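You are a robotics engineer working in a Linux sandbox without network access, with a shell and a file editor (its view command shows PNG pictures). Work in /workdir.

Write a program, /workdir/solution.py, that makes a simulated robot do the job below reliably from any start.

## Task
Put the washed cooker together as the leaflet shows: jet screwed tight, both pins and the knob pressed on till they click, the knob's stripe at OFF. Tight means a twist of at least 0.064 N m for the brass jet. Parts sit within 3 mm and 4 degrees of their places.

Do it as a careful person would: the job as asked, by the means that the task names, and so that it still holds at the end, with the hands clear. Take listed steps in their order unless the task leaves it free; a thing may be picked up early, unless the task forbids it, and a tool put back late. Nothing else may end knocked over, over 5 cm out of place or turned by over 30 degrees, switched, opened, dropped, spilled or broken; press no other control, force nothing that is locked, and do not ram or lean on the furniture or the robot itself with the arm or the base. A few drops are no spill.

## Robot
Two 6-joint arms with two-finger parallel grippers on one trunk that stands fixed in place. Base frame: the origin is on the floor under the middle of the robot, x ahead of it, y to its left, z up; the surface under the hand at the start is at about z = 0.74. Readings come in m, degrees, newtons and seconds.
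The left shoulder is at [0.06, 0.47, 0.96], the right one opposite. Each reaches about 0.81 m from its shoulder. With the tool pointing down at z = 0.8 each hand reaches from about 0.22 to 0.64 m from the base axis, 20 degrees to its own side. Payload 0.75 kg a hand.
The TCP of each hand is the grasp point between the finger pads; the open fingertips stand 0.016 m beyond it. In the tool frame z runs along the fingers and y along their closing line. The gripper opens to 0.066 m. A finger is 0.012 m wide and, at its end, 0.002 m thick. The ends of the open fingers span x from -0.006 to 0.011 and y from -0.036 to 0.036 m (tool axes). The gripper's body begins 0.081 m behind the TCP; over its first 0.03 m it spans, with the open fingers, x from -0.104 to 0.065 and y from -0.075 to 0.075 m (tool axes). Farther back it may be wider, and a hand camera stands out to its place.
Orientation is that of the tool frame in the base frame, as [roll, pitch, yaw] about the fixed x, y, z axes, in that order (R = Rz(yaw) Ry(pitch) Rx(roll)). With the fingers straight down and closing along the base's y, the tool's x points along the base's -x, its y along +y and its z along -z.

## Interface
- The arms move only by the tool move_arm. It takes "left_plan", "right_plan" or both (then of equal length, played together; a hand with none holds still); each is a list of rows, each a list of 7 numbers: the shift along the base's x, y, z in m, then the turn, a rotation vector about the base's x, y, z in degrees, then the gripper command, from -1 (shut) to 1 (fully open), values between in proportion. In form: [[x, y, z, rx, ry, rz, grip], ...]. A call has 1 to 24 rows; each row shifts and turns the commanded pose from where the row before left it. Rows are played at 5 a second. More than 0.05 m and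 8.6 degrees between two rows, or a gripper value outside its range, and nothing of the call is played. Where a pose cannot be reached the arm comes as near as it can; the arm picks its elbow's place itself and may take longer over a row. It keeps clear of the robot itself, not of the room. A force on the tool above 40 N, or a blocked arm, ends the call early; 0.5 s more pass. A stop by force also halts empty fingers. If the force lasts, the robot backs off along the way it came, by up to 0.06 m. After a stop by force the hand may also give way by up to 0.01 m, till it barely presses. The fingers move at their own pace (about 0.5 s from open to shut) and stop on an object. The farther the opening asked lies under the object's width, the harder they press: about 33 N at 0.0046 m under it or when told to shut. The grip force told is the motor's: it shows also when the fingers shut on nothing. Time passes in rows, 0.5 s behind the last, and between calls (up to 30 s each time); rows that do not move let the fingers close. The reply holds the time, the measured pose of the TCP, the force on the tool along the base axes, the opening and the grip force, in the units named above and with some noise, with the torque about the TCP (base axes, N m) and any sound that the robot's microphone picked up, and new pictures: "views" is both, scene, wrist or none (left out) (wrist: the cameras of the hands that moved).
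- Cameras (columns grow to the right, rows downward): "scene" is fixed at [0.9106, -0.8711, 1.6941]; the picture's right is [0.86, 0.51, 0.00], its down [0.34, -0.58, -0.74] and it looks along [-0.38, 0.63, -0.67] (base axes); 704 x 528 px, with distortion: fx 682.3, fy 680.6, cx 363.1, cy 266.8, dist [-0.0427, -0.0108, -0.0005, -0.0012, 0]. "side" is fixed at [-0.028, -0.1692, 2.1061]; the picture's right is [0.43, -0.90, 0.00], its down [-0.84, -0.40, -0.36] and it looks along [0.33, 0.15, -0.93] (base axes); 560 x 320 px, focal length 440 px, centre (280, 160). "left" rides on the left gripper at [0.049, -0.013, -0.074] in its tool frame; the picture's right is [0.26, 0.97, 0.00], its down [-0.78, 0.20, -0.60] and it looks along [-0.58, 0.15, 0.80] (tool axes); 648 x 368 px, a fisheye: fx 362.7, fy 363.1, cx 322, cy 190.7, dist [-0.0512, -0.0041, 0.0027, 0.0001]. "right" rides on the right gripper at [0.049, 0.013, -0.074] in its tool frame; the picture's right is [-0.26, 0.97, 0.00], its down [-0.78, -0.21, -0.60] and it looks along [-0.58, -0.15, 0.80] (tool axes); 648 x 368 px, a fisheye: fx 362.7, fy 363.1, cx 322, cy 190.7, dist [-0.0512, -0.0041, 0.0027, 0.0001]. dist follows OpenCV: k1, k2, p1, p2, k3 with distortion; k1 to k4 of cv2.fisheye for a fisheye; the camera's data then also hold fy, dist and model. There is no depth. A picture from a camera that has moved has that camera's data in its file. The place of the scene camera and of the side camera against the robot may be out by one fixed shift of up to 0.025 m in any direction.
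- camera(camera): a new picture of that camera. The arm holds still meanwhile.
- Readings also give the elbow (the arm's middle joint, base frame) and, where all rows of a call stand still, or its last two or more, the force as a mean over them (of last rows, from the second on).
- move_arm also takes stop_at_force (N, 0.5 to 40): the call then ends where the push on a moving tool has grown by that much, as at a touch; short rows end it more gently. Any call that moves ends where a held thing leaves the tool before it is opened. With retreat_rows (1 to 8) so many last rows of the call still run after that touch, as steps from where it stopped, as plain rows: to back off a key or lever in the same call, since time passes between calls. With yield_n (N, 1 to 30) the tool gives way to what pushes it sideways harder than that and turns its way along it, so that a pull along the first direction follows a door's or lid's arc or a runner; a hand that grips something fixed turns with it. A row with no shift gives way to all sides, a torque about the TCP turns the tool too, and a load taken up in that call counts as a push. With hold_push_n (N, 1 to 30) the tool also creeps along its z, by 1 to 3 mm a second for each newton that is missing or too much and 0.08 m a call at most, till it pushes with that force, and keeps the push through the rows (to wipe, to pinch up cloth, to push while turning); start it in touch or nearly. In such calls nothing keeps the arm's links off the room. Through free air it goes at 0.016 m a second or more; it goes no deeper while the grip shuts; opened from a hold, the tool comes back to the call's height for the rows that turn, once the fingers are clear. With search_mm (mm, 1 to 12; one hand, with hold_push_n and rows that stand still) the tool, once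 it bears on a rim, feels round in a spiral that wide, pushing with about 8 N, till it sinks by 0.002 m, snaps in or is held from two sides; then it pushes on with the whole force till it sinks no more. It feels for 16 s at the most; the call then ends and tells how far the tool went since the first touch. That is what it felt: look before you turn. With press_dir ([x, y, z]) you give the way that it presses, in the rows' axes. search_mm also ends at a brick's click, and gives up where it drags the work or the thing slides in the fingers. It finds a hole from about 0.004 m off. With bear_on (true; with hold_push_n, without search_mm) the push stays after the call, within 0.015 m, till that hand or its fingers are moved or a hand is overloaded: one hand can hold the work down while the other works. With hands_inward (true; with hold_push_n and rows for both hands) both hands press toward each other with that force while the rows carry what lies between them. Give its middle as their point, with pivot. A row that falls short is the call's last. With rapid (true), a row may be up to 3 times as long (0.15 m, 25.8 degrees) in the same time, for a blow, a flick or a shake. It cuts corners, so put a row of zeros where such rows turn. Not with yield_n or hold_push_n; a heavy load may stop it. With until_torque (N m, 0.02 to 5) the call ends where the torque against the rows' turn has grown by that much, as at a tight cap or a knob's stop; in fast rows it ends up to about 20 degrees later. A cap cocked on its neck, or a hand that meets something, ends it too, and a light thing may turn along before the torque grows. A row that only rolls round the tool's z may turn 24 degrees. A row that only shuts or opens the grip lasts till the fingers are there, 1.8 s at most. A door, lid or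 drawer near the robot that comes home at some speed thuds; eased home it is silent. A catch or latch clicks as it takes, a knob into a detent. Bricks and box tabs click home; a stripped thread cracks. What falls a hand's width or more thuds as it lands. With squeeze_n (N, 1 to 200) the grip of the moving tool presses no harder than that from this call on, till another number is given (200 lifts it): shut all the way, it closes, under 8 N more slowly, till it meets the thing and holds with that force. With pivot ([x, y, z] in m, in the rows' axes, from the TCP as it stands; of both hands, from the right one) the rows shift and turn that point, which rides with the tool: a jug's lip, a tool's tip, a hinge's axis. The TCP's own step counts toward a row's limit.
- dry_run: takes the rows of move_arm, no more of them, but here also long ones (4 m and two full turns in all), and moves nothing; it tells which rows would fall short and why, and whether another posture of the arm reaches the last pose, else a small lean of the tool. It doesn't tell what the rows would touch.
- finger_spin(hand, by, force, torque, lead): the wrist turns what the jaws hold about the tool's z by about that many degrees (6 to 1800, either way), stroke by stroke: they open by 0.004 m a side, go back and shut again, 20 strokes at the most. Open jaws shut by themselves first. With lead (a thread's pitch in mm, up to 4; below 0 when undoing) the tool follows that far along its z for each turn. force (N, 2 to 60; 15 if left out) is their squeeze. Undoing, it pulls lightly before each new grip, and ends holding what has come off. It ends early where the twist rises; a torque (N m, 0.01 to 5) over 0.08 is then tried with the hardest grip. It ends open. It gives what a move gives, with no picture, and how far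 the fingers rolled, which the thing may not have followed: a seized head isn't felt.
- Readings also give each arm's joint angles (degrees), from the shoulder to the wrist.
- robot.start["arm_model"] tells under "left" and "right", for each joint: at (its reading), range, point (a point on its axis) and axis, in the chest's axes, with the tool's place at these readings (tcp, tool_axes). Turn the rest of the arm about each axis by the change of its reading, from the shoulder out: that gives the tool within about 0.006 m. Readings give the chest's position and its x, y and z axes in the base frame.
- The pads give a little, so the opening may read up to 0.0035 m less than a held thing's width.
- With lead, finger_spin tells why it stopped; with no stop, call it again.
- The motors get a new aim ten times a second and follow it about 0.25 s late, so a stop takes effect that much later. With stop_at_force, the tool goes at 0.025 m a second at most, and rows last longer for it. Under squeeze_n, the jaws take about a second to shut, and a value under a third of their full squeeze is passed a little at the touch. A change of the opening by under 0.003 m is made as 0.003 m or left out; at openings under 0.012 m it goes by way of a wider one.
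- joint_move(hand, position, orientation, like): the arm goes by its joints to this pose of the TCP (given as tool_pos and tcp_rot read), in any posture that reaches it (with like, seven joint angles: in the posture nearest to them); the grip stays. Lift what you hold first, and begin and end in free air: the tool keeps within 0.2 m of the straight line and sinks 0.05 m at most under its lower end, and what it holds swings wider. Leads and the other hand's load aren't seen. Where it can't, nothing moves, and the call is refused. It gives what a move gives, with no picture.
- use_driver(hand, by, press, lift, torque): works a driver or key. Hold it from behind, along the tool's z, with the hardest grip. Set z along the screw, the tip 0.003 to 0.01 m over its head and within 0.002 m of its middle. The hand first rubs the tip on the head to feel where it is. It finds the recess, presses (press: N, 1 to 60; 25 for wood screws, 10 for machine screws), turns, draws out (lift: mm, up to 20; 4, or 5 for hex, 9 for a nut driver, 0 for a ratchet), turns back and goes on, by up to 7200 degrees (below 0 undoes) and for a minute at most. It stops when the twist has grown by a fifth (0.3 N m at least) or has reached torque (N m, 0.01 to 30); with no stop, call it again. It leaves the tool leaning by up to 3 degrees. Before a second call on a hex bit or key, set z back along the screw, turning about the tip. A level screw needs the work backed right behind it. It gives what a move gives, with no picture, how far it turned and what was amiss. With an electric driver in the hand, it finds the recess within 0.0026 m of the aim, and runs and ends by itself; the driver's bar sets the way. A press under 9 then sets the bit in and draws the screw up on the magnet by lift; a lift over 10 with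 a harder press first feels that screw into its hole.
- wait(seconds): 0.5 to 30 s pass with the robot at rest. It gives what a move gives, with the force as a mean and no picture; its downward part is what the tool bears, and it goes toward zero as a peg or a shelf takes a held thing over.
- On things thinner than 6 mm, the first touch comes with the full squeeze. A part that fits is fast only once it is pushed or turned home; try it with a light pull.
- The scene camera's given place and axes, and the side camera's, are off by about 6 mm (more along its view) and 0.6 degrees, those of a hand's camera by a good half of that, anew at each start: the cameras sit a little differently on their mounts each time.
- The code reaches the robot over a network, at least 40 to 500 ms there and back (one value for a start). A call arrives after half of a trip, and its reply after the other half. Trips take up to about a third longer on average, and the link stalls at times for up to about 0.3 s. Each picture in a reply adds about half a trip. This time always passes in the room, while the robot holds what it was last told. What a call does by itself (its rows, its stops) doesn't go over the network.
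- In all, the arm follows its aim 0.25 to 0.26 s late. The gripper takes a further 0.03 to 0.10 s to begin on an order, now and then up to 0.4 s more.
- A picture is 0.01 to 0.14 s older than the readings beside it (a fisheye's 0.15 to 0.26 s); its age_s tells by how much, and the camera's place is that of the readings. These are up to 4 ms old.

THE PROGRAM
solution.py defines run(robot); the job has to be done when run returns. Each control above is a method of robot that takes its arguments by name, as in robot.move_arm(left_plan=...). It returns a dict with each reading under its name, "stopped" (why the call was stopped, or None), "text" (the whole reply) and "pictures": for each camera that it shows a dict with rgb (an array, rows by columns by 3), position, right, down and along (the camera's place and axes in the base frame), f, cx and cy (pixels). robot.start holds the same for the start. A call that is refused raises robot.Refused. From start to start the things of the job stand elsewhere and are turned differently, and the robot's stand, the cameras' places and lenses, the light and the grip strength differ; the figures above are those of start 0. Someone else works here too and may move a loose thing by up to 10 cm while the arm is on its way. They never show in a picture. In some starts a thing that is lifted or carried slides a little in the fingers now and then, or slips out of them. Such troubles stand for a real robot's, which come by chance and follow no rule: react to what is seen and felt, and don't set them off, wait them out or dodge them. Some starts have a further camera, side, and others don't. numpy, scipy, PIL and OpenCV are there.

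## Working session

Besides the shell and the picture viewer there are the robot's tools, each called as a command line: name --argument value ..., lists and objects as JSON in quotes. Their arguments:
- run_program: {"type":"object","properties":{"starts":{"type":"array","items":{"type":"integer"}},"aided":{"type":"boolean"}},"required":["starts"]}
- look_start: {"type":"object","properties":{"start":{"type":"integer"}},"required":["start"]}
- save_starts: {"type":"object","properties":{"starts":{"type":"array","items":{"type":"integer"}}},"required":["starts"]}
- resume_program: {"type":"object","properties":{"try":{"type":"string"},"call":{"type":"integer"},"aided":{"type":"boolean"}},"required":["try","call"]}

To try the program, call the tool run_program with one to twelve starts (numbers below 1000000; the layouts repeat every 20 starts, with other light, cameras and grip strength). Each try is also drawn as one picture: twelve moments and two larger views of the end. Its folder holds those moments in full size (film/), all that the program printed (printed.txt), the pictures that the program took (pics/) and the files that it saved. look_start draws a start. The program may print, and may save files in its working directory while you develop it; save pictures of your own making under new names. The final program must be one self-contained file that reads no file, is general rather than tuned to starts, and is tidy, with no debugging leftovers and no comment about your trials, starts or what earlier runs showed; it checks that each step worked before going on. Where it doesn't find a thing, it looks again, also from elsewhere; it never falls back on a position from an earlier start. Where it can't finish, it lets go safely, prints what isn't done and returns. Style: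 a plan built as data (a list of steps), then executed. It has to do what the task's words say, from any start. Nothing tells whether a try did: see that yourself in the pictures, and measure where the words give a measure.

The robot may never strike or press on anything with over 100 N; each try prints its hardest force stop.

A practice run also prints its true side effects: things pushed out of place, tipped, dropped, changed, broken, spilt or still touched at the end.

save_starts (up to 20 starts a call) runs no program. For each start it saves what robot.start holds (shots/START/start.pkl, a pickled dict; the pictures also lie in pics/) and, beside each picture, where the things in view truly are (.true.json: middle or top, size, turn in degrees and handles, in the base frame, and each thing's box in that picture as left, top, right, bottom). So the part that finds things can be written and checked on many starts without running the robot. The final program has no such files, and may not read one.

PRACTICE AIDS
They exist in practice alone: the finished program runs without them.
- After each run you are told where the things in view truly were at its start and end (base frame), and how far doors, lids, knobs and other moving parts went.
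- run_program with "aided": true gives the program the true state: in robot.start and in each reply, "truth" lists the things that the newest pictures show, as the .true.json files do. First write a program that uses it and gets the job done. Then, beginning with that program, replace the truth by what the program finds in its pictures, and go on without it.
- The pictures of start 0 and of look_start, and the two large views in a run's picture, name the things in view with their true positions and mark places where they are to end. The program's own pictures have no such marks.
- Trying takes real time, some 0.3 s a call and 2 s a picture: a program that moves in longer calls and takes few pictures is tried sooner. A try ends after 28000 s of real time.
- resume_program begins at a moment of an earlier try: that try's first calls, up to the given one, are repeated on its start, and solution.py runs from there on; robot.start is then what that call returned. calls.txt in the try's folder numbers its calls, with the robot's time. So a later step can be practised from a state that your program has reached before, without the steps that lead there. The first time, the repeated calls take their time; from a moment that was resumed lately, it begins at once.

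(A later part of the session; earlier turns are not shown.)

run_program --starts '[220,221,222,223,224,225,226,227,228,229,230,231]'

```text
start 220: the program ran to its end; ended at 1771 s after 1036 calls; force stops 0; side effects: none; picture: runs/050_start220/film.png
truly, at the start (base frame, m): spare cooker body middle [0.495, 0.035, 0.785], turned -93.0 degrees; mixing tube middle [0.631, -0.381, 0.761], turned -91.0 degrees; burner head middle [0.415, -0.189, 0.755], turned -91.0 degrees; brass burner crown middle [0.414, -0.291, 0.754], turned -91.0 degrees; burner cap middle [0.466, -0.377, 0.751], turned -91.0 degrees; drip ring middle [0.584, -0.241, 0.753], turned -91.0 degrees; spare pan support middle [0.573, 0.329, 0.774], turned -89.0 degrees; knob collar middle [0.4, 0.415, 0.748], turned -89.0 degrees; brass jet middle [0.551, -0.38, 0.754], turned 89.0 degrees; spare cooker knob middle [0.378, 0.347, 0.756], turned -121.0 degrees; spark pin middle [0.402, 0.232, 0.765], turned 91.0 degrees; flame sensor middle [0.401, 0.272, 0.765], turned 91.0 degrees; pin block middle [0.401, 0.252, 0.75], turned -89.0 degrees; pan support tray middle [0.519, 0.329, 0.747], turned -89.0 degrees; burner tray middle [0.522, -0.276, 0.747], turned -91.0 degrees
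truly, at the end (base frame, m): spare cooker body middle [0.495, 0.036, 0.785], turned -93.0 degrees; mixing tube middle [0.52, 0.034, 0.809], turned -31.0 degrees; burner head middle [0.52, 0.034, 0.818], turned -116.0 degrees; brass burner crown middle [0.521, 0.034, 0.828], turned -33.0 degrees; burner cap middle [0.521, 0.034, 0.84], turned -117.0 degrees; drip ring middle [0.518, 0.035, 0.819], turned -40.0 degrees; spare pan support middle [0.519, 0.033, 0.84], turned -93.0 degrees; knob collar middle [0.386, -0.047, 0.815], turned -107.0 degrees; spare cooker knob middle [0.385, -0.047, 0.832], turned -91.0 degrees; spark pin middle [0.485, 0.073, 0.831], turned 93.0 degrees; flame sensor middle [0.481, -0.001, 0.831], turned 90.0 degrees; pin block middle [0.4, 0.253, 0.75], turned -90.0 degrees; pan support tray middle [0.519, 0.329, 0.747], turned -89.0 degrees; burner tray middle [0.522, -0.276, 0.747], turned -91.0 degrees
pan support: the pan support sits askew
pan support: the pan support sits askew
The cooker is put together.

start 221: the program ran to its end; ended at 1587 s after 835 calls; force stops 0; side effects: none; picture: runs/050_start221/film.png
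truly, at the start (base frame, m): spare cooker body middle [0.49, 0.025, 0.785], turned -90.0 degrees; mixing tube middle [0.656, -0.379, 0.761], turned 32.0 degrees; burner head middle [0.409, -0.191, 0.755], turned -91.0 degrees; brass burner crown middle [0.407, -0.293, 0.754], turned -91.0 degrees; burner cap middle [0.459, -0.379, 0.751], turned -91.0 degrees; drip ring middle [0.578, -0.243, 0.753], turned -91.0 degrees; spare pan support middle [0.531, 0.356, 0.774], turned 14.0 degrees; knob collar middle [0.373, 0.41, 0.748], turned -88.0 degrees; brass jet middle [0.544, -0.382, 0.754], turned 89.0 degrees; spare cooker knob middle [0.376, 0.336, 0.756], turned -88.0 degrees; spark pin middle [0.38, 0.227, 0.765], turned 92.0 degrees; flame sensor middle [0.379, 0.267, 0.765], turned 92.0 degrees; pin block middle [0.38, 0.247, 0.75], turned -88.0 degrees; pan support tray middle [0.494, 0.327, 0.747], turned -88.0 degrees
truly, at the end (base frame, m): spare cooker body middle [0.491, 0.025, 0.785], turned -90.0 degrees; mixing tube middle [0.516, 0.024, 0.809], turned 67.0 degrees; burner head middle [0.516, 0.024, 0.818], turned -116.0 degrees; brass burner crown middle [0.516, 0.024, 0.828], turned -144.0 degrees; burner cap middle [0.516, 0.023, 0.84], turned -103.0 degrees; drip ring middle [0.515, 0.024, 0.819], turned -44.0 degrees; spare pan support middle [0.515, 0.023, 0.84], turned -1.0 degrees; knob collar middle [0.385, -0.062, 0.815], turned -89.0 degrees; brass jet middle [0.516, 0.025, 0.81], turned 81.0 degrees; spare cooker knob middle [0.385, -0.063, 0.832], turned -92.0 degrees; spark pin middle [0.479, 0.062, 0.831], turned 83.0 degrees; flame sensor middle [0.479, -0.012, 0.832], turned 118.0 degrees; pin block middle [0.379, 0.247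, 0.75], turned -87.0 degrees; pan support tray middle [0.494, 0.327, 0.747], turned -88.0 degrees; burner tray middle [0.516, -0.279, 0.747], turned -91.0 degrees
pan support: stopped in row 4 (left hand): the held thing left the tool; the commanded pose is now the measured one
The cooker is put together.

start 222: the program ran to its end; ended at 1533 s after 871 calls; force stops 0; side effects: none; picture: runs/050_start222/film.png
truly, at the start (base frame, m): spare cooker body middle [0.41, -0.058, 0.785], turned -90.0 degrees; mixing tube middle [0.52, -0.479, 0.761], turned -89.0 degrees; burner head middle [0.299, -0.293, 0.755], turned -89.0 degrees; brass burner crown middle [0.3, -0.395, 0.754], turned -89.0 degrees; burner cap middle [0.355, -0.48, 0.751], turned -89.0 degrees; drip ring middle [0.47, -0.341, 0.753], turned -89.0 degrees; spare pan support middle [0.446, 0.259, 0.774], turned 165.0 degrees; knob collar middle [0.283, 0.327, 0.748], turned -89.0 degrees; brass jet middle [0.44, -0.48, 0.754], turned 91.0 degrees; spare cooker knob middle [0.284, 0.253, 0.756], turned -89.0 degrees; spark pin middle [0.286, 0.144, 0.765], turned 91.0 degrees; flame sensor middle [0.285, 0.184, 0.765], turned 91.0 degrees; pin block middle [0.285, 0.164, 0.75], turned -89.0 degrees; pan support tray middle [0.402, 0.24, 0.747], turned -89.0 degrees; burner tray middle [0.408, -0.378, 0.747], turned -89.0 degrees; cooker leaflet middle [0.704, -0.139, 0.873], turned -85.0 degrees
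truly, at the end (base frame, m): spare cooker body middle [0.41, -0.058, 0.785], turned -90.0 degrees; mixing tube middle [0.434, -0.059, 0.809], turned -38.0 degrees; burner head middle [0.434, -0.059, 0.818], turned -75.0 degrees; brass burner crown middle [0.435, -0.058, 0.828], turned -69.0 degrees; burner cap middle [0.434, -0.059, 0.84], turned 21.0 degrees; drip ring middle [0.434, -0.059, 0.819], turned -88.0 degrees; spare pan support middle [0.435, -0.06, 0.84], turned 179.0 degrees; knob collar middle [0.304, -0.145, 0.815], turned -61.0 degrees; brass jet middle [0.435, -0.058, 0.81], turned 141.0 degrees; spare cooker knob middle [0.305, -0.146, 0.832], turned -90.0 degrees; spark pin middle [0.398, -0.021, 0.831], turned 92.0 degrees; flame sensor middle [0.398, -0.095, 0.831], turned 44.0 degrees; burner tray middle [0.408, -0.378, 0.747], turned -89.0 degrees; pan support tray middle [0.402, 0.24, 0.747], turned -89.0 degrees; pin block middle [0.284, 0.164, 0.75], turned -90.0 degrees; blue t-shirt middle [0.463, 0.699, 0.772], its own corners (two of the hem, then the upper outer ends) [[0.384, 0.695, 0.741], [0.456, 0.703, 0.741], [0.512, 0.601, 0.741], [0.408, 0.776, 0.741]], the middle of its top edge [0.547, 0.677, 0.745], 20% lying open
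The cooker is put together.

start 223: the program ran to its end; ended at 1552 s after 858 calls; force stops 0; side effects: none; picture: runs/050_start223/film.png
truly, at the start (base frame, m): spare cooker body middle [0.45, -0.029, 0.785], turned -88.0 degrees; mixing tube middle [0.574, -0.439, 0.761], turned -129.0 degrees; burner head middle [0.337, -0.257, 0.755], turned -88.0 degrees; brass burner crown middle [0.34, -0.359, 0.754], turned -88.0 degrees; burner cap middle [0.396, -0.442, 0.751], turned -88.0 degrees; drip ring middle [0.508, -0.301, 0.753], turned -88.0 degrees; spare pan support middle [0.498, 0.29, 0.774], turned 12.0 degrees; knob collar middle [0.325, 0.351, 0.748], turned -20.0 degrees; brass jet middle [0.481, -0.441, 0.754], turned 92.0 degrees; spare cooker knob middle [0.337, 0.287, 0.756], turned -88.0 degrees; spark pin middle [0.341, 0.178, 0.765], turned 92.0 degrees; flame sensor middle [0.339, 0.218, 0.765], turned 92.0 degrees; pin block middle [0.34, 0.198, 0.75], turned -88.0 degrees; pan support tray middle [0.456, 0.277, 0.747], turned -88.0 degrees; burner tray middle [0.448, -0.339, 0.747], turned -88.0 degrees
truly, at the end (base frame, m): spare cooker body middle [0.451, -0.029, 0.785], turned -88.0 degrees; mixing tube middle [0.475, -0.029, 0.809], turned -80.0 degrees; burner head middle [0.475, -0.029, 0.818], turned -110.0 degrees; brass burner crown middle [0.474, -0.029, 0.828], turned -14.0 degrees; burner cap middle [0.474, -0.029, 0.84], turned 22.0 degrees; drip ring middle [0.475, -0.028, 0.819], turned -62.0 degrees; spare pan support middle [0.476, -0.029, 0.84], turned -88.0 degrees; knob collar middle [0.348, -0.121, 0.815], turned -126.0 degrees; spare cooker knob middle [0.348, -0.121,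 0.832], turned -88.0 degrees; spark pin middle [0.437, 0.007, 0.831], turned 92.0 degrees; flame sensor middle [0.44, -0.067, 0.83], turned 111.0 degrees; burner tray middle [0.448, -0.339, 0.747], turned -88.0 degrees; pan support tray middle [0.456, 0.277, 0.747], turned -88.0 degrees; pin block middle [0.342, 0.198, 0.75], turned -90.0 degrees; blue t-shirt middle [0.513, 0.749, 0.772], its own corners (two of the hem, then the upper outer ends) [[0.434, 0.745, 0.741], [0.506, 0.753, 0.741], [0.562, 0.651, 0.741], [0.458, 0.826, 0.741]], the middle of its top edge [0.597, 0.727, 0.745], 20% lying open
The cooker is put together.

start 224: the program ran to its end; ended at 2168 s after 1050 calls; force stops 0; side effects: none; picture: runs/050_start224/film.png
truly, at the start (base frame, m): spare cooker body middle [0.48, 0.025, 0.785], turned -88.0 degrees; mixing tube middle [0.626, -0.376, 0.761], turned -90.0 degrees; burner head middle [0.408, -0.188, 0.755], turned -90.0 degrees; brass burner crown middle [0.408, -0.29, 0.754], turned -90.0 degrees; burner cap middle [0.461, -0.375, 0.751], turned -90.0 degrees; drip ring middle [0.578, -0.238, 0.753], turned -90.0 degrees; spare pan support middle [0.565, 0.314, 0.774], turned -90.0 degrees; knob collar middle [0.398, 0.414, 0.748], turned 69.0 degrees; brass jet middle [0.546, -0.377, 0.754], turned 90.0 degrees; spare cooker knob middle [0.393, 0.328, 0.756], turned -90.0 degrees; spark pin middle [0.393, 0.219, 0.765], turned 90.0 degrees; flame sensor middle [0.393, 0.259, 0.765], turned 90.0 degrees; pin block middle [0.393, 0.239, 0.75], turned -90.0 degrees; pan support tray middle [0.511, 0.314, 0.747], turned -90.0 degrees
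truly, at the end (base frame, m): spare cooker body middle [0.545, 0.034, 0.785], turned -87.0 degrees; mixing tube middle [0.57, 0.035, 0.809], turned -85.0 degrees; burner head middle [0.57, 0.035, 0.818], turned -51.0 degrees; brass burner crown middle [0.57, 0.035, 0.828], turned -14.0 degrees; burner cap middle [0.57, 0.035, 0.84], turned -48.0 degrees; drip ring middle [0.569, 0.035, 0.819], turned -98.0 degrees; spare pan support middle [0.569, 0.034, 0.84], turned 1.0 degrees; knob collar middle [0.445, -0.059, 0.815], turned 83.0 degrees; spare cooker knob middle [0.444, -0.059, 0.832], turned -89.0 degrees; spark pin middle [0.531, 0.071, 0.831], turned 88.0 degrees; flame sensor middle [0.535, -0.003, 0.831], turned 117.0 degrees; pin block middle [0.393, 0.24, 0.75], turned -89.0 degrees; pan support tray middle [0.511, 0.314, 0.747], turned -90.0 degrees; burner tray middle [0.516, -0.274, 0.747], turned -90.0 degrees
spark pin: the fingers met something beside the spark pin
spark pin: the fingers met something beside the spark pin
burner cap: stopped in row 10 (right hand): the held thing left the tool; the commanded pose is now the measured one
burner cap: the burner cap has been moved
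burner cap: stopped in row 7 (right hand): the held thing left the tool; the commanded pose is now the measured one
The cooker is put together.

start 225: the program ran to its end; ended at 1785 s after 935 calls; force stops 0; side effects: none; picture: runs/050_start225/film.png
truly, at the start (base frame, m): spare cooker body middle [0.51, -0.02, 0.785], turned -90.0 degrees; mixing tube middle [0.752, -0.431, 0.757], turned 168.0 degrees; burner head middle [0.422, -0.223, 0.755], turned -102.0 degrees; brass burner crown middle [0.401, -0.323, 0.754], turned -102.0 degrees; burner cap middle [0.435, -0.417, 0.751], turned -102.0 degrees; drip ring middle [0.578, -0.308, 0.753], turned -102.0 degrees; spare pan support middle [0.546, 0.314, 0.774], turned 102.0 degrees; knob collar middle [0.384, 0.38, 0.748], turned -90.0 degrees; spare cooker knob middle [0.383, 0.306, 0.756], turned -90.0 degrees; spark pin middle [0.383, 0.197, 0.765], turned 90.0 degrees; flame sensor middle [0.383, 0.237, 0.765], turned 90.0 degrees; pin block middle [0.383, 0.217, 0.75], turned -90.0 degrees; burner tray middle [0.51, -0.33, 0.747], turned -102.0 degrees; pan support tray middle [0.501, 0.291, 0.747], turned -90.0 degrees
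truly, at the end (base frame, m): spare cooker body middle [0.511, -0.02, 0.785], turned -90.0 degrees; mixing tube middle [0.536, -0.02, 0.809], turned -143.0 degrees; burner head middle [0.535, -0.021, 0.818], turned -123.0 degrees; brass burner crown middle [0.536, -0.021, 0.828], turned -138.0 degrees; burner cap middle [0.536, -0.02, 0.84], turned -114.0 degrees; drip ring middle [0.536, -0.02, 0.819], turned -15.0 degrees; spare pan support middle [0.535, -0.021, 0.84], turned -2.0 degrees; knob collar middle [0.406, -0.108, 0.815], turned -90.0 degrees; spare cooker knob middle [0.406, -0.108, 0.832], turned -90.0 degrees; spark pin middle [0.499, 0.017, 0.832], turned 85.0 degrees; flame sensor middle [0.499, -0.057, 0.83], turned 32.0 degrees; pin block middle [0.382, 0.217, 0.75], turned -92.0 degrees; burner tray middle [0.51, -0.33, 0.747], turned -102.0 degrees; pan support tray middle [0.501, 0.291, 0.747], turned -90.0 degrees
pan support: something is in the way of the left hand
pan support: something is in the way of the left hand
pan support: something is in the way of the left hand
The cooker is put together.

start 226: the program ran to its end; ended at 1719 s after 891 calls; force stops 0; side effects: none; picture: runs/050_start226/film.png
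truly, at the start (base frame, m): spare cooker body middle [0.468, -0.012, 0.785], turned -89.0 degrees; mixing tube middle [0.579, -0.435, 0.761], turned 63.0 degrees; burner head middle [0.332, -0.256, 0.755], turned -86.0 degrees; brass burner crown middle [0.338, -0.358, 0.754], turned -86.0 degrees; burner cap middle [0.397, -0.439, 0.751], turned -86.0 degrees; drip ring middle [0.505, -0.295, 0.753], turned -86.0 degrees; spare pan support middle [0.503, 0.288, 0.774], turned -88.0 degrees; knob collar middle [0.327, 0.369, 0.748], turned -88.0 degrees; brass jet middle [0.482, -0.436, 0.754], turned 94.0 degrees; spare cooker knob middle [0.366, 0.308, 0.756], turned -172.0 degrees; spark pin middle [0.335, 0.186, 0.765], turned 92.0 degrees; flame sensor middle [0.333, 0.226, 0.765], turned 92.0 degrees; pin block middle [0.334, 0.206, 0.75], turned -88.0 degrees; pan support tray middle [0.449, 0.286, 0.747], turned -88.0 degrees; burner tray middle [0.445, -0.335, 0.747], turned -86.0 degrees; cooker leaflet middle [0.755, -0.011, 0.873], turned -86.0 degrees
truly, at the end (base frame, m): spare cooker body middle [0.467, -0.012, 0.785], turned -89.0 degrees; mixing tube middle [0.492, -0.012, 0.809], turned 114.0 degrees; burner head middle [0.492, -0.012, 0.818], turned -121.0 degrees; brass burner crown middle [0.492, -0.012, 0.828], turned -1.0 degrees; burner cap middle [0.493, -0.012, 0.84], turned 23.0 degrees; drip ring middle [0.492, -0.013, 0.819], turned -38.0 degrees; spare pan support middle [0.493, -0.014, 0.84], turned -180.0 degrees; knob collar middle [0.363, -0.102, 0.815], turned 165.0 degrees; spare cooker knob middle [0.364, -0.102, 0.832], turned -89.0 degrees; spark pin middle [0.455, 0.025, 0.831], turned 92.0 degrees; burner tray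 middle [0.445, -0.335, 0.747], turned -86.0 degrees; pan support tray middle [0.449, 0.286, 0.747], turned -88.0 degrees; pin block middle [0.335, 0.209, 0.75], turned -88.0 degrees; blue t-shirt middle [0.513, 0.749, 0.772], its own corners (two of the hem, then the upper outer ends) [[0.434, 0.745, 0.741], [0.506, 0.753, 0.741], [0.562, 0.651, 0.741], [0.458, 0.826, 0.741]], the middle of its top edge [0.597, 0.727, 0.745], 20% lying open
pan support: the pan support sits askew
pan support: the fingers met something beside the pan support
The cooker is put together.

start 227: the program ran to its end; ended at 1740 s after 858 calls; force stops 0; side effects: none; picture: runs/050_start227/film.png
truly, at the start (base frame, m): spare cooker body middle [0.436, -0.015, 0.785], turned -93.0 degrees; mixing tube middle [0.568, -0.435, 0.761], turned -88.0 degrees; burner head middle [0.343, -0.255, 0.755], turned -88.0 degrees; brass burner crown middle [0.347, -0.356, 0.754], turned -88.0 degrees; burner cap middle [0.403, -0.439, 0.751], turned -88.0 degrees; drip ring middle [0.515, -0.298, 0.753], turned -88.0 degrees; spare pan support middle [0.463, 0.277, 0.774], turned -1.0 degrees; knob collar middle [0.319, 0.372, 0.748], turned -90.0 degrees; brass jet middle [0.488, -0.438, 0.754], turned 92.0 degrees; spare cooker knob middle [0.319, 0.298, 0.756], turned -90.0 degrees; spark pin middle [0.319, 0.189, 0.765], turned 90.0 degrees; flame sensor middle [0.319, 0.229, 0.765], turned 90.0 degrees; pin block middle [0.319, 0.209, 0.75], turned -90.0 degrees; pan support tray middle [0.437, 0.284, 0.747], turned -90.0 degrees; burner tray middle [0.454, -0.336, 0.747], turned -88.0 degrees
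truly, at the end (base frame, m): spare cooker body middle [0.436, -0.015, 0.785], turned -93.0 degrees; mixing tube middle [0.46, -0.017, 0.809], turned -42.0 degrees; burner head middle [0.461, -0.017, 0.818], turned -102.0 degrees; brass burner crown middle [0.46, -0.017, 0.828], turned -114.0 degrees; burner cap middle [0.461, -0.016, 0.84], turned 19.0 degrees; drip ring middle [0.46, -0.016, 0.819], turned -54.0 degrees; spare pan support middle [0.46, -0.015, 0.84], turned -93.0 degrees; knob collar middle [0.326, -0.098, 0.815], turned 159.0 degrees; brass jet middle [0.461, -0.017, 0.81], turned 141.0 degrees; spare cooker knob middle [0.326, -0.098, 0.832], turned -93.0 degrees; spark pin middle [0.426, 0.022, 0.831], turned 85.0 degrees; flame sensor middle [0.422, -0.052, 0.832], turned 112.0 degrees; burner tray middle [0.454, -0.336, 0.747], turned -88.0 degrees; pan support tray middle [0.437, 0.284, 0.747], turned -90.0 degrees; pin block middle [0.319, 0.209, 0.75], turned -91.0 degrees; blue t-shirt middle [0.513, 0.749, 0.772], its own corners (two of the hem, then the upper outer ends) [[0.434, 0.745, 0.741], [0.506, 0.753, 0.741], [0.562, 0.651, 0.741], [0.458, 0.826, 0.741]], the middle of its top edge [0.597, 0.727, 0.745], 20% lying open
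brass jet: the brass jet has been moved
The cooker is put together.

start 228: the program ran to its end; ended at 541 s after 336 calls; force stops 0; side effects: none; picture: runs/050_start228/film.png
truly, at the start (base frame, m): spare cooker body middle [0.456, -0.025, 0.785], turned -94.0 degrees; mixing tube middle [0.57, -0.433, 0.761], turned -90.0 degrees; burner head middle [0.352, -0.244, 0.755], turned -90.0 degrees; brass burner crown middle [0.352, -0.346, 0.754], turned -90.0 degrees; burner cap middle [0.405, -0.431, 0.751], turned -90.0 degrees; drip ring middle [0.522, -0.294, 0.753], turned -90.0 degrees; spare pan support middle [0.51, 0.286, 0.774], turned -164.0 degrees; knob collar middle [0.328, 0.382, 0.748], turned -84.0 degrees; brass jet middle [0.49, -0.433, 0.754], turned 90.0 degrees; spare cooker knob middle [0.336, 0.309, 0.756], turned -84.0 degrees; spark pin middle [0.348, 0.2, 0.765], turned 96.0 degrees; flame sensor middle [0.344, 0.24, 0.765], turned 96.0 degrees; burner tray middle [0.46, -0.33, 0.747], turned -90.0 degrees; pin block middle [0.346, 0.22, 0.75], turned -84.0 degrees; pan support tray middle [0.455, 0.307, 0.747], turned -84.0 degrees
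truly, at the end (base frame, m): spare cooker body middle [0.379, -0.004, 0.785], turned -92.0 degrees; mixing tube middle [0.57, -0.433, 0.761], turned -90.0 degrees; burner head middle [0.352, -0.244, 0.755], turned -90.0 degrees; brass burner crown middle [0.352, -0.346, 0.754], turned -90.0 degrees; burner cap middle [0.405, -0.431, 0.751], turned -90.0 degrees; drip ring middle [0.522, -0.294, 0.753], turned -90.0 degrees; spare pan support middle [0.51, 0.286, 0.774], turned -164.0 degrees; knob collar middle [0.328, 0.382, 0.748], turned -84.0 degrees; brass jet middle [0.49, -0.433, 0.754], turned 90.0 degrees; spare cooker knob middle [0.336, 0.309, 0.756], turned -84.0 degrees; spark pin middle [0.348, 0.2, 0.765], turned 96.0 degrees; flame sensor middle [0.344, 0.24, 0.765], turned 96.0 degrees; burner tray middle [0.46, -0.33, 0.747], turned -90.0 degrees; pan support tray middle [0.455, 0.307, 0.747], turned -84.0 degrees; pin block middle [0.346, 0.22, 0.75], turned -84.0 degrees; blue t-shirt middle [0.513, 0.749, 0.772], its own corners (two of the hem, then the upper outer ends) [[0.434, 0.745, 0.741], [0.506, 0.753, 0.741], [0.562, 0.651, 0.741], [0.458, 0.826, 0.741]], the middle of its top edge [0.597, 0.727, 0.745], 20% lying open
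the cooker is not to be seen
the cooker is not to be seen
the cooker is not to be seen
Not done: brass jet (thread on), brass jet (tighten), mixing tube (set down), flame sensor (press on), spark pin (press on), flame sensor (straighten), spark pin (straighten), burner head (set down), burner crown (set down), burner cap (set down), drip ring (set down), flame sensor (straighten), spark pin (straighten), knob collar (set down), knob (press on), knob (straighten), pan support (hinge on), flame sensor (straighten), spark pin (straighten).

start 229: the program ran to its end; ended at 1640 s after 871 calls; force stops 0; side effects: none; picture: runs/050_start229/film.png
truly, at the start (base frame, m): spare cooker body middle [0.431, -0.029, 0.785], turned -92.0 degrees; mixing tube middle [0.487, -0.427, 0.761], turned 0.0 degrees; burner head middle [0.302, -0.244, 0.755], turned -90.0 degrees; brass burner crown middle [0.302, -0.346, 0.754], turned -90.0 degrees; burner cap middle [0.355, -0.431, 0.751], turned -90.0 degrees; drip ring middle [0.472, -0.294, 0.753], turned -90.0 degrees; spare pan support middle [0.467, 0.283, 0.774], turned -88.0 degrees; knob collar middle [0.292, 0.364, 0.748], turned -88.0 degrees; brass jet middle [0.44, -0.433, 0.754], turned 90.0 degrees; spare cooker knob middle [0.295, 0.29, 0.756], turned -88.0 degrees; spark pin middle [0.3, 0.181, 0.765], turned 92.0 degrees; flame sensor middle [0.298, 0.221, 0.765], turned 92.0 degrees; pin block middle [0.299, 0.201, 0.75], turned -88.0 degrees; pan support tray middle [0.413, 0.281, 0.747], turned -88.0 degrees; burner tray middle [0.41, -0.33, 0.747], turned -90.0 degrees; cooker leaflet middle [0.718, -0.05, 0.873], turned -92.0 degrees
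truly, at the end (base frame, m): spare cooker body middle [0.431, -0.029, 0.785], turned -92.0 degrees; mixing tube middle [0.455, -0.03, 0.809], turned 46.0 degrees; burner head middle [0.455, -0.03, 0.818], turned -95.0 degrees; brass burner crown middle [0.455, -0.03, 0.828], turned -18.0 degrees; burner cap middle [0.455, -0.03, 0.84], turned -106.0 degrees; drip ring middle [0.455, -0.029, 0.819], turned -84.0 degrees; spare pan support middle [0.455, -0.03, 0.84], turned 177.0 degrees; knob collar middle [0.322, -0.113, 0.815], turned -50.0 degrees; spare cooker knob middle [0.322, -0.113, 0.832], turned -93.0 degrees; spark pin middle [0.42, 0.009, 0.831], turned 89.0 degrees; flame sensor middle [0.417, -0.065, 0.83], turned 75.0 degrees; burner tray middle [0.41, -0.33, 0.747], turned -90.0 degrees; pan support tray middle [0.413, 0.281, 0.747], turned -88.0 degrees; pin block middle [0.298, 0.202, 0.75], turned -88.0 degrees; blue t-shirt middle [0.463, 0.749, 0.772], its own corners (two of the hem, then the upper outer ends) [[0.384, 0.745, 0.741], [0.456, 0.753, 0.741], [0.512, 0.651, 0.741], [0.408, 0.826, 0.741]], the middle of its top edge [0.547, 0.727, 0.745], 20% lying open
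brass jet: the brass jet has been moved
pan support: stopped in row 5 (left hand): the held thing left the tool; the commanded pose is now the measured one
The cooker is put together.

start 230: the program ran to its end; ended at 1869 s after 923 calls; force stops 0; side effects: none; picture: runs/050_start230/film.png
truly, at the start (base frame, m): spare cooker body middle [0.408, 0.028, 0.785], turned -88.0 degrees; mixing tube middle [0.527, -0.388, 0.761], turned -90.0 degrees; burner head middle [0.31, -0.199, 0.755], turned -90.0 degrees; brass burner crown middle [0.309, -0.301, 0.754], turned -90.0 degrees; burner cap middle [0.362, -0.386, 0.751], turned -90.0 degrees; drip ring middle [0.48, -0.249, 0.753], turned -90.0 degrees; spare pan support middle [0.472, 0.335, 0.774], turned -89.0 degrees; knob collar middle [0.298, 0.421, 0.748], turned -89.0 degrees; brass jet middle [0.447, -0.388, 0.754], turned 90.0 degrees; spare cooker knob middle [0.276, 0.34, 0.756], turned 160.0 degrees; spark pin middle [0.301, 0.238, 0.765], turned 91.0 degrees; flame sensor middle [0.301, 0.278, 0.765], turned 91.0 degrees; pin block middle [0.301, 0.258, 0.75], turned -89.0 degrees; pan support tray middle [0.418, 0.334, 0.747], turned -89.0 degrees; burner tray middle [0.417, -0.285, 0.747], turned -90.0 degrees
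truly, at the end (base frame, m): spare cooker body middle [0.407, 0.028, 0.785], turned -88.0 degrees; mixing tube middle [0.432, 0.029, 0.809], turned -53.0 degrees; burner head middle [0.431, 0.028, 0.818], turned -51.0 degrees; brass burner crown middle [0.431, 0.027, 0.828], turned -16.0 degrees; burner cap middle [0.431, 0.027, 0.84], turned -112.0 degrees; drip ring middle [0.432, 0.028, 0.819], turned -37.0 degrees; spare pan support middle [0.431, 0.029, 0.84], turned -179.0 degrees; knob collar middle [0.304, -0.063, 0.815], turned 117.0 degrees; brass jet middle [0.432, 0.029, 0.81], turned 84.0 degrees; spare cooker knob middle [0.305, -0.064, 0.832], turned -88.0 degrees; spark pin middle [0.394, 0.064, 0.831], turned 92.0 degrees; flame sensor middle [0.396, -0.01, 0.832], turned 73.0 degrees; pan support tray middle [0.418, 0.334, 0.747], turned -89.0 degrees; pin block middle [0.301, 0.261, 0.75], turned -90.0 degrees; burner tray middle [0.417, -0.285, 0.747], turned -90.0 degrees
drip ring: the drip ring sits askew
pan support: the pan support sits askew
The cooker is put together.

start 231: the program ran to its end; ended at 1411 s after 817 calls; force stops 0; side effects: none; picture: runs/050_start231/film.png
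truly, at the start (base frame, m): spare cooker body middle [0.436, 0.029, 0.785], turned -94.0 degrees; mixing tube middle [0.574, -0.389, 0.761], turned -88.0 degrees; burner head middle [0.35, -0.207, 0.755], turned -88.0 degrees; brass burner crown middle [0.353, -0.309, 0.754], turned -88.0 degrees; burner cap middle [0.409, -0.392, 0.751], turned -88.0 degrees; drip ring middle [0.522, -0.252, 0.753], turned -88.0 degrees; spare pan support middle [0.504, 0.342, 0.774], turned -90.0 degrees; knob collar middle [0.332, 0.429, 0.748], turned -90.0 degrees; brass jet middle [0.494, -0.392, 0.754], turned 92.0 degrees; spare cooker knob middle [0.32, 0.347, 0.756], turned 163.0 degrees; spark pin middle [0.333, 0.246, 0.765], turned 90.0 degrees; flame sensor middle [0.332, 0.286, 0.765], turned 90.0 degrees; pin block middle [0.332, 0.266, 0.75], turned -90.0 degrees; pan support tray middle [0.45, 0.342, 0.747], turned -90.0 degrees; burner tray middle [0.461, -0.29, 0.747], turned -88.0 degrees
truly, at the end (base frame, m): spare cooker body middle [0.436, 0.028, 0.785], turned -94.0 degrees; mixing tube middle [0.46, 0.026, 0.809], turned -44.0 degrees; burner head middle [0.46, 0.026, 0.818], turned -32.0 degrees; brass burner crown middle [0.46, 0.026, 0.828], turned -8.0 degrees; burner cap middle [0.46, 0.027, 0.84], turned -104.0 degrees; drip ring middle [0.46, 0.026, 0.819], turned -32.0 degrees; spare pan support middle [0.46, 0.025, 0.84], turned -94.0 degrees; knob collar middle [0.325, -0.052, 0.815], turned -95.0 degrees; spare cooker knob middle [0.324, -0.052, 0.832], turned -94.0 degrees; spark pin middle [0.426, 0.066, 0.831], turned 75.0 degrees; flame sensor middle [0.421, -0.008, 0.831], turned 81.0 degrees; pin block middle [0.336, 0.271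, 0.75], turned -91.0 degrees; pan support tray middle [0.455, 0.343, 0.747], turned -91.0 degrees; burner tray middle [0.461, -0.29, 0.747], turned -88.0 degrees
spark pin: the fingers met something beside the spark pin
The cooker is put together.
```

```bash
cd /workdir; python3 - <<'EOF'
import glob,cv2,numpy as np
f=sorted(glob.glob('runs/046_start208/pics/*.png'))
f=sorted([x for x in glob.glob('runs/050_start228/pics/*.png') if '/000_' not in x],key=lambda s:int(s.split('/')[-1].split('_')[0]))
print(len(f),' '.join(x.split('/')[-1][:-4] for x in f))
ims=[]
for x in f[:30]:
    im=cv2.resize(cv2.imread(x),None,fx=.5,fy=.5,interpolation=cv2.INTER_AREA); cv2.putText(im,x.split('/')[-1],(3,14),0,.5,(0,0,255),1); ims.append(im)
cv2.imwrite('tmp/a.png',np.vstack([np.hstack(ims[i:i+5]) for i in range(0,30,5)]))
EOF
cat runs/050_start228/pics/$(ls runs/050_start228/pics | grep json | sed -n 8p) | head -c 900
```

```text
110 007_left 010_left 013_left 017_left 020_left 024_left 028_left 032_left 035_left 039_left 043_left 046_left 050_left 054_left 057_left 061_left 065_left 068_left 072_left 075_left 079_left 083_left 088_right 091_right 094_right 098_right 101_right 105_right 108_right 112_right 115_right 119_right 122_right 126_right 129_right 133_right 136_right 140_right 143_right 146_right 150_right 153_right 156_right 160_right 163_right 167_right 170_right 173_right 178_left 181_left 185_left 188_left 191_left 196_right 198_right 201_right 205_right 208_right 211_right 214_right 218_right 221_right 224_right 227_right 231_right 234_right 237_right 240_right 244_right 247_right 250_right 253_right 257_right 260_right 263_right 266_right 269_right 273_right 276_right 280_left 284_left 287_left 290_left 293_left 298_right 300_right 303_right 306_right 309_right 313_right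 316_right 319_right 322_right 325_right 328_right 332_right 335_right 338_right 341_right 344_right 347_right 351_right 354_right 357_right 360_right 363_right 366_right 370_right 373_right 376_right
{"position": [0.2959, 0.1181, 1.0353], "right": [0.56, 0.8199, -0.1189], "down": [0.5039, -0.2233, 0.8343], "along": [0.6576, -0.5271, -0.5382], "f": 362.7, "cx": 322.0, "cy": 190.7, "fy": 363.1, "dist": [-0.0512, -0.0041, 0.0027, 0.0001], "model": "fisheye", "age_s": 0.25}
```

View /workdir/tmp/a.png

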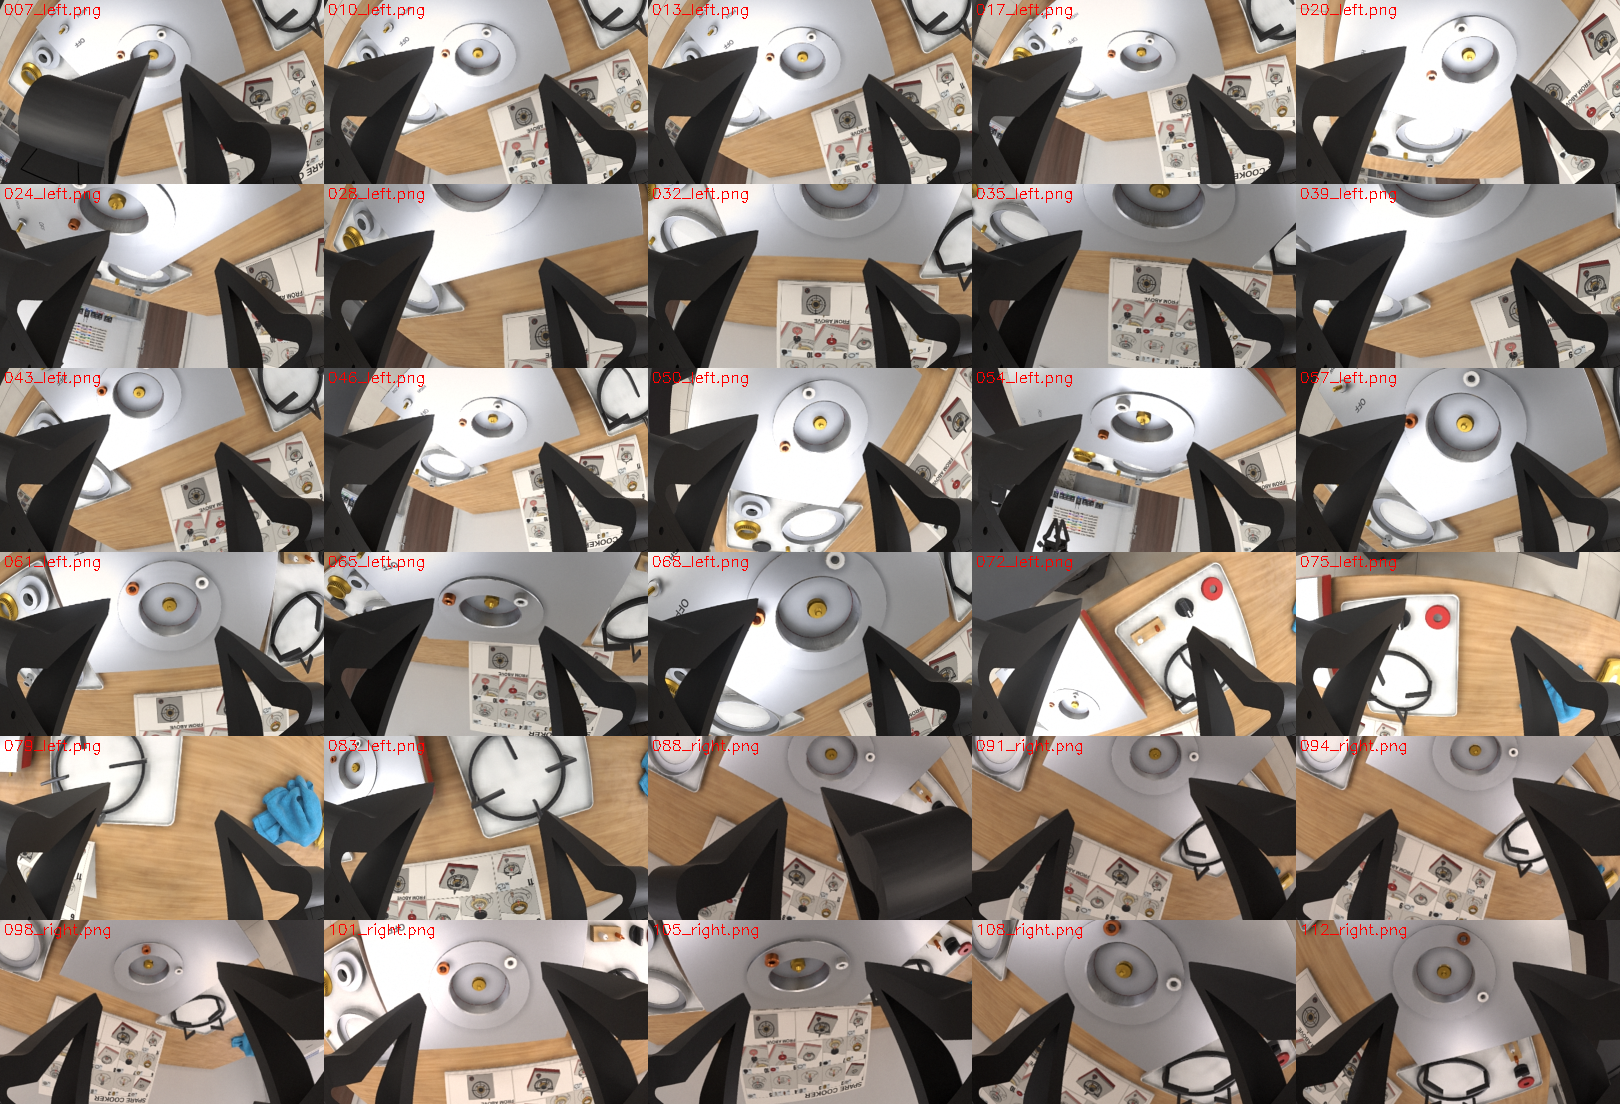

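```bash
cd /workdir; ls src; wc -l src/*.py; ls runs | tail -30
```

```text
a_geometry.py
b_shapes.py
c_view.py
d_arm.py
e_parts.py
f_survey.py
f_zfind.py
g_work.py
h_scout.py
i_hand.py
j_fit.py
j_zway.py
k_job.py
  114 src/a_geometry.py
  138 src/b_shapes.py
  240 src/c_view.py
  278 src/d_arm.py
  104 src/e_parts.py
   87 src/f_survey.py
   95 src/f_zfind.py
   64 src/g_work.py
  235 src/h_scout.py
  209 src/i_hand.py
  172 src/j_fit.py
   61 src/j_zway.py
  166 src/k_job.py
 1963 total
046_start210
046_start211
047_start202
047_start205
047_start209
048_start202
049_start200
049_start202
049_start203
049_start205
049_start212
049_start213
049_start214
049_start215
049_start216
049_start217
049_start218
049_start219
050_start220
050_start221
050_start222
050_start223
050_start224
050_start225
050_start226
050_start227
050_start228
050_start229
050_start230
050_start231
```

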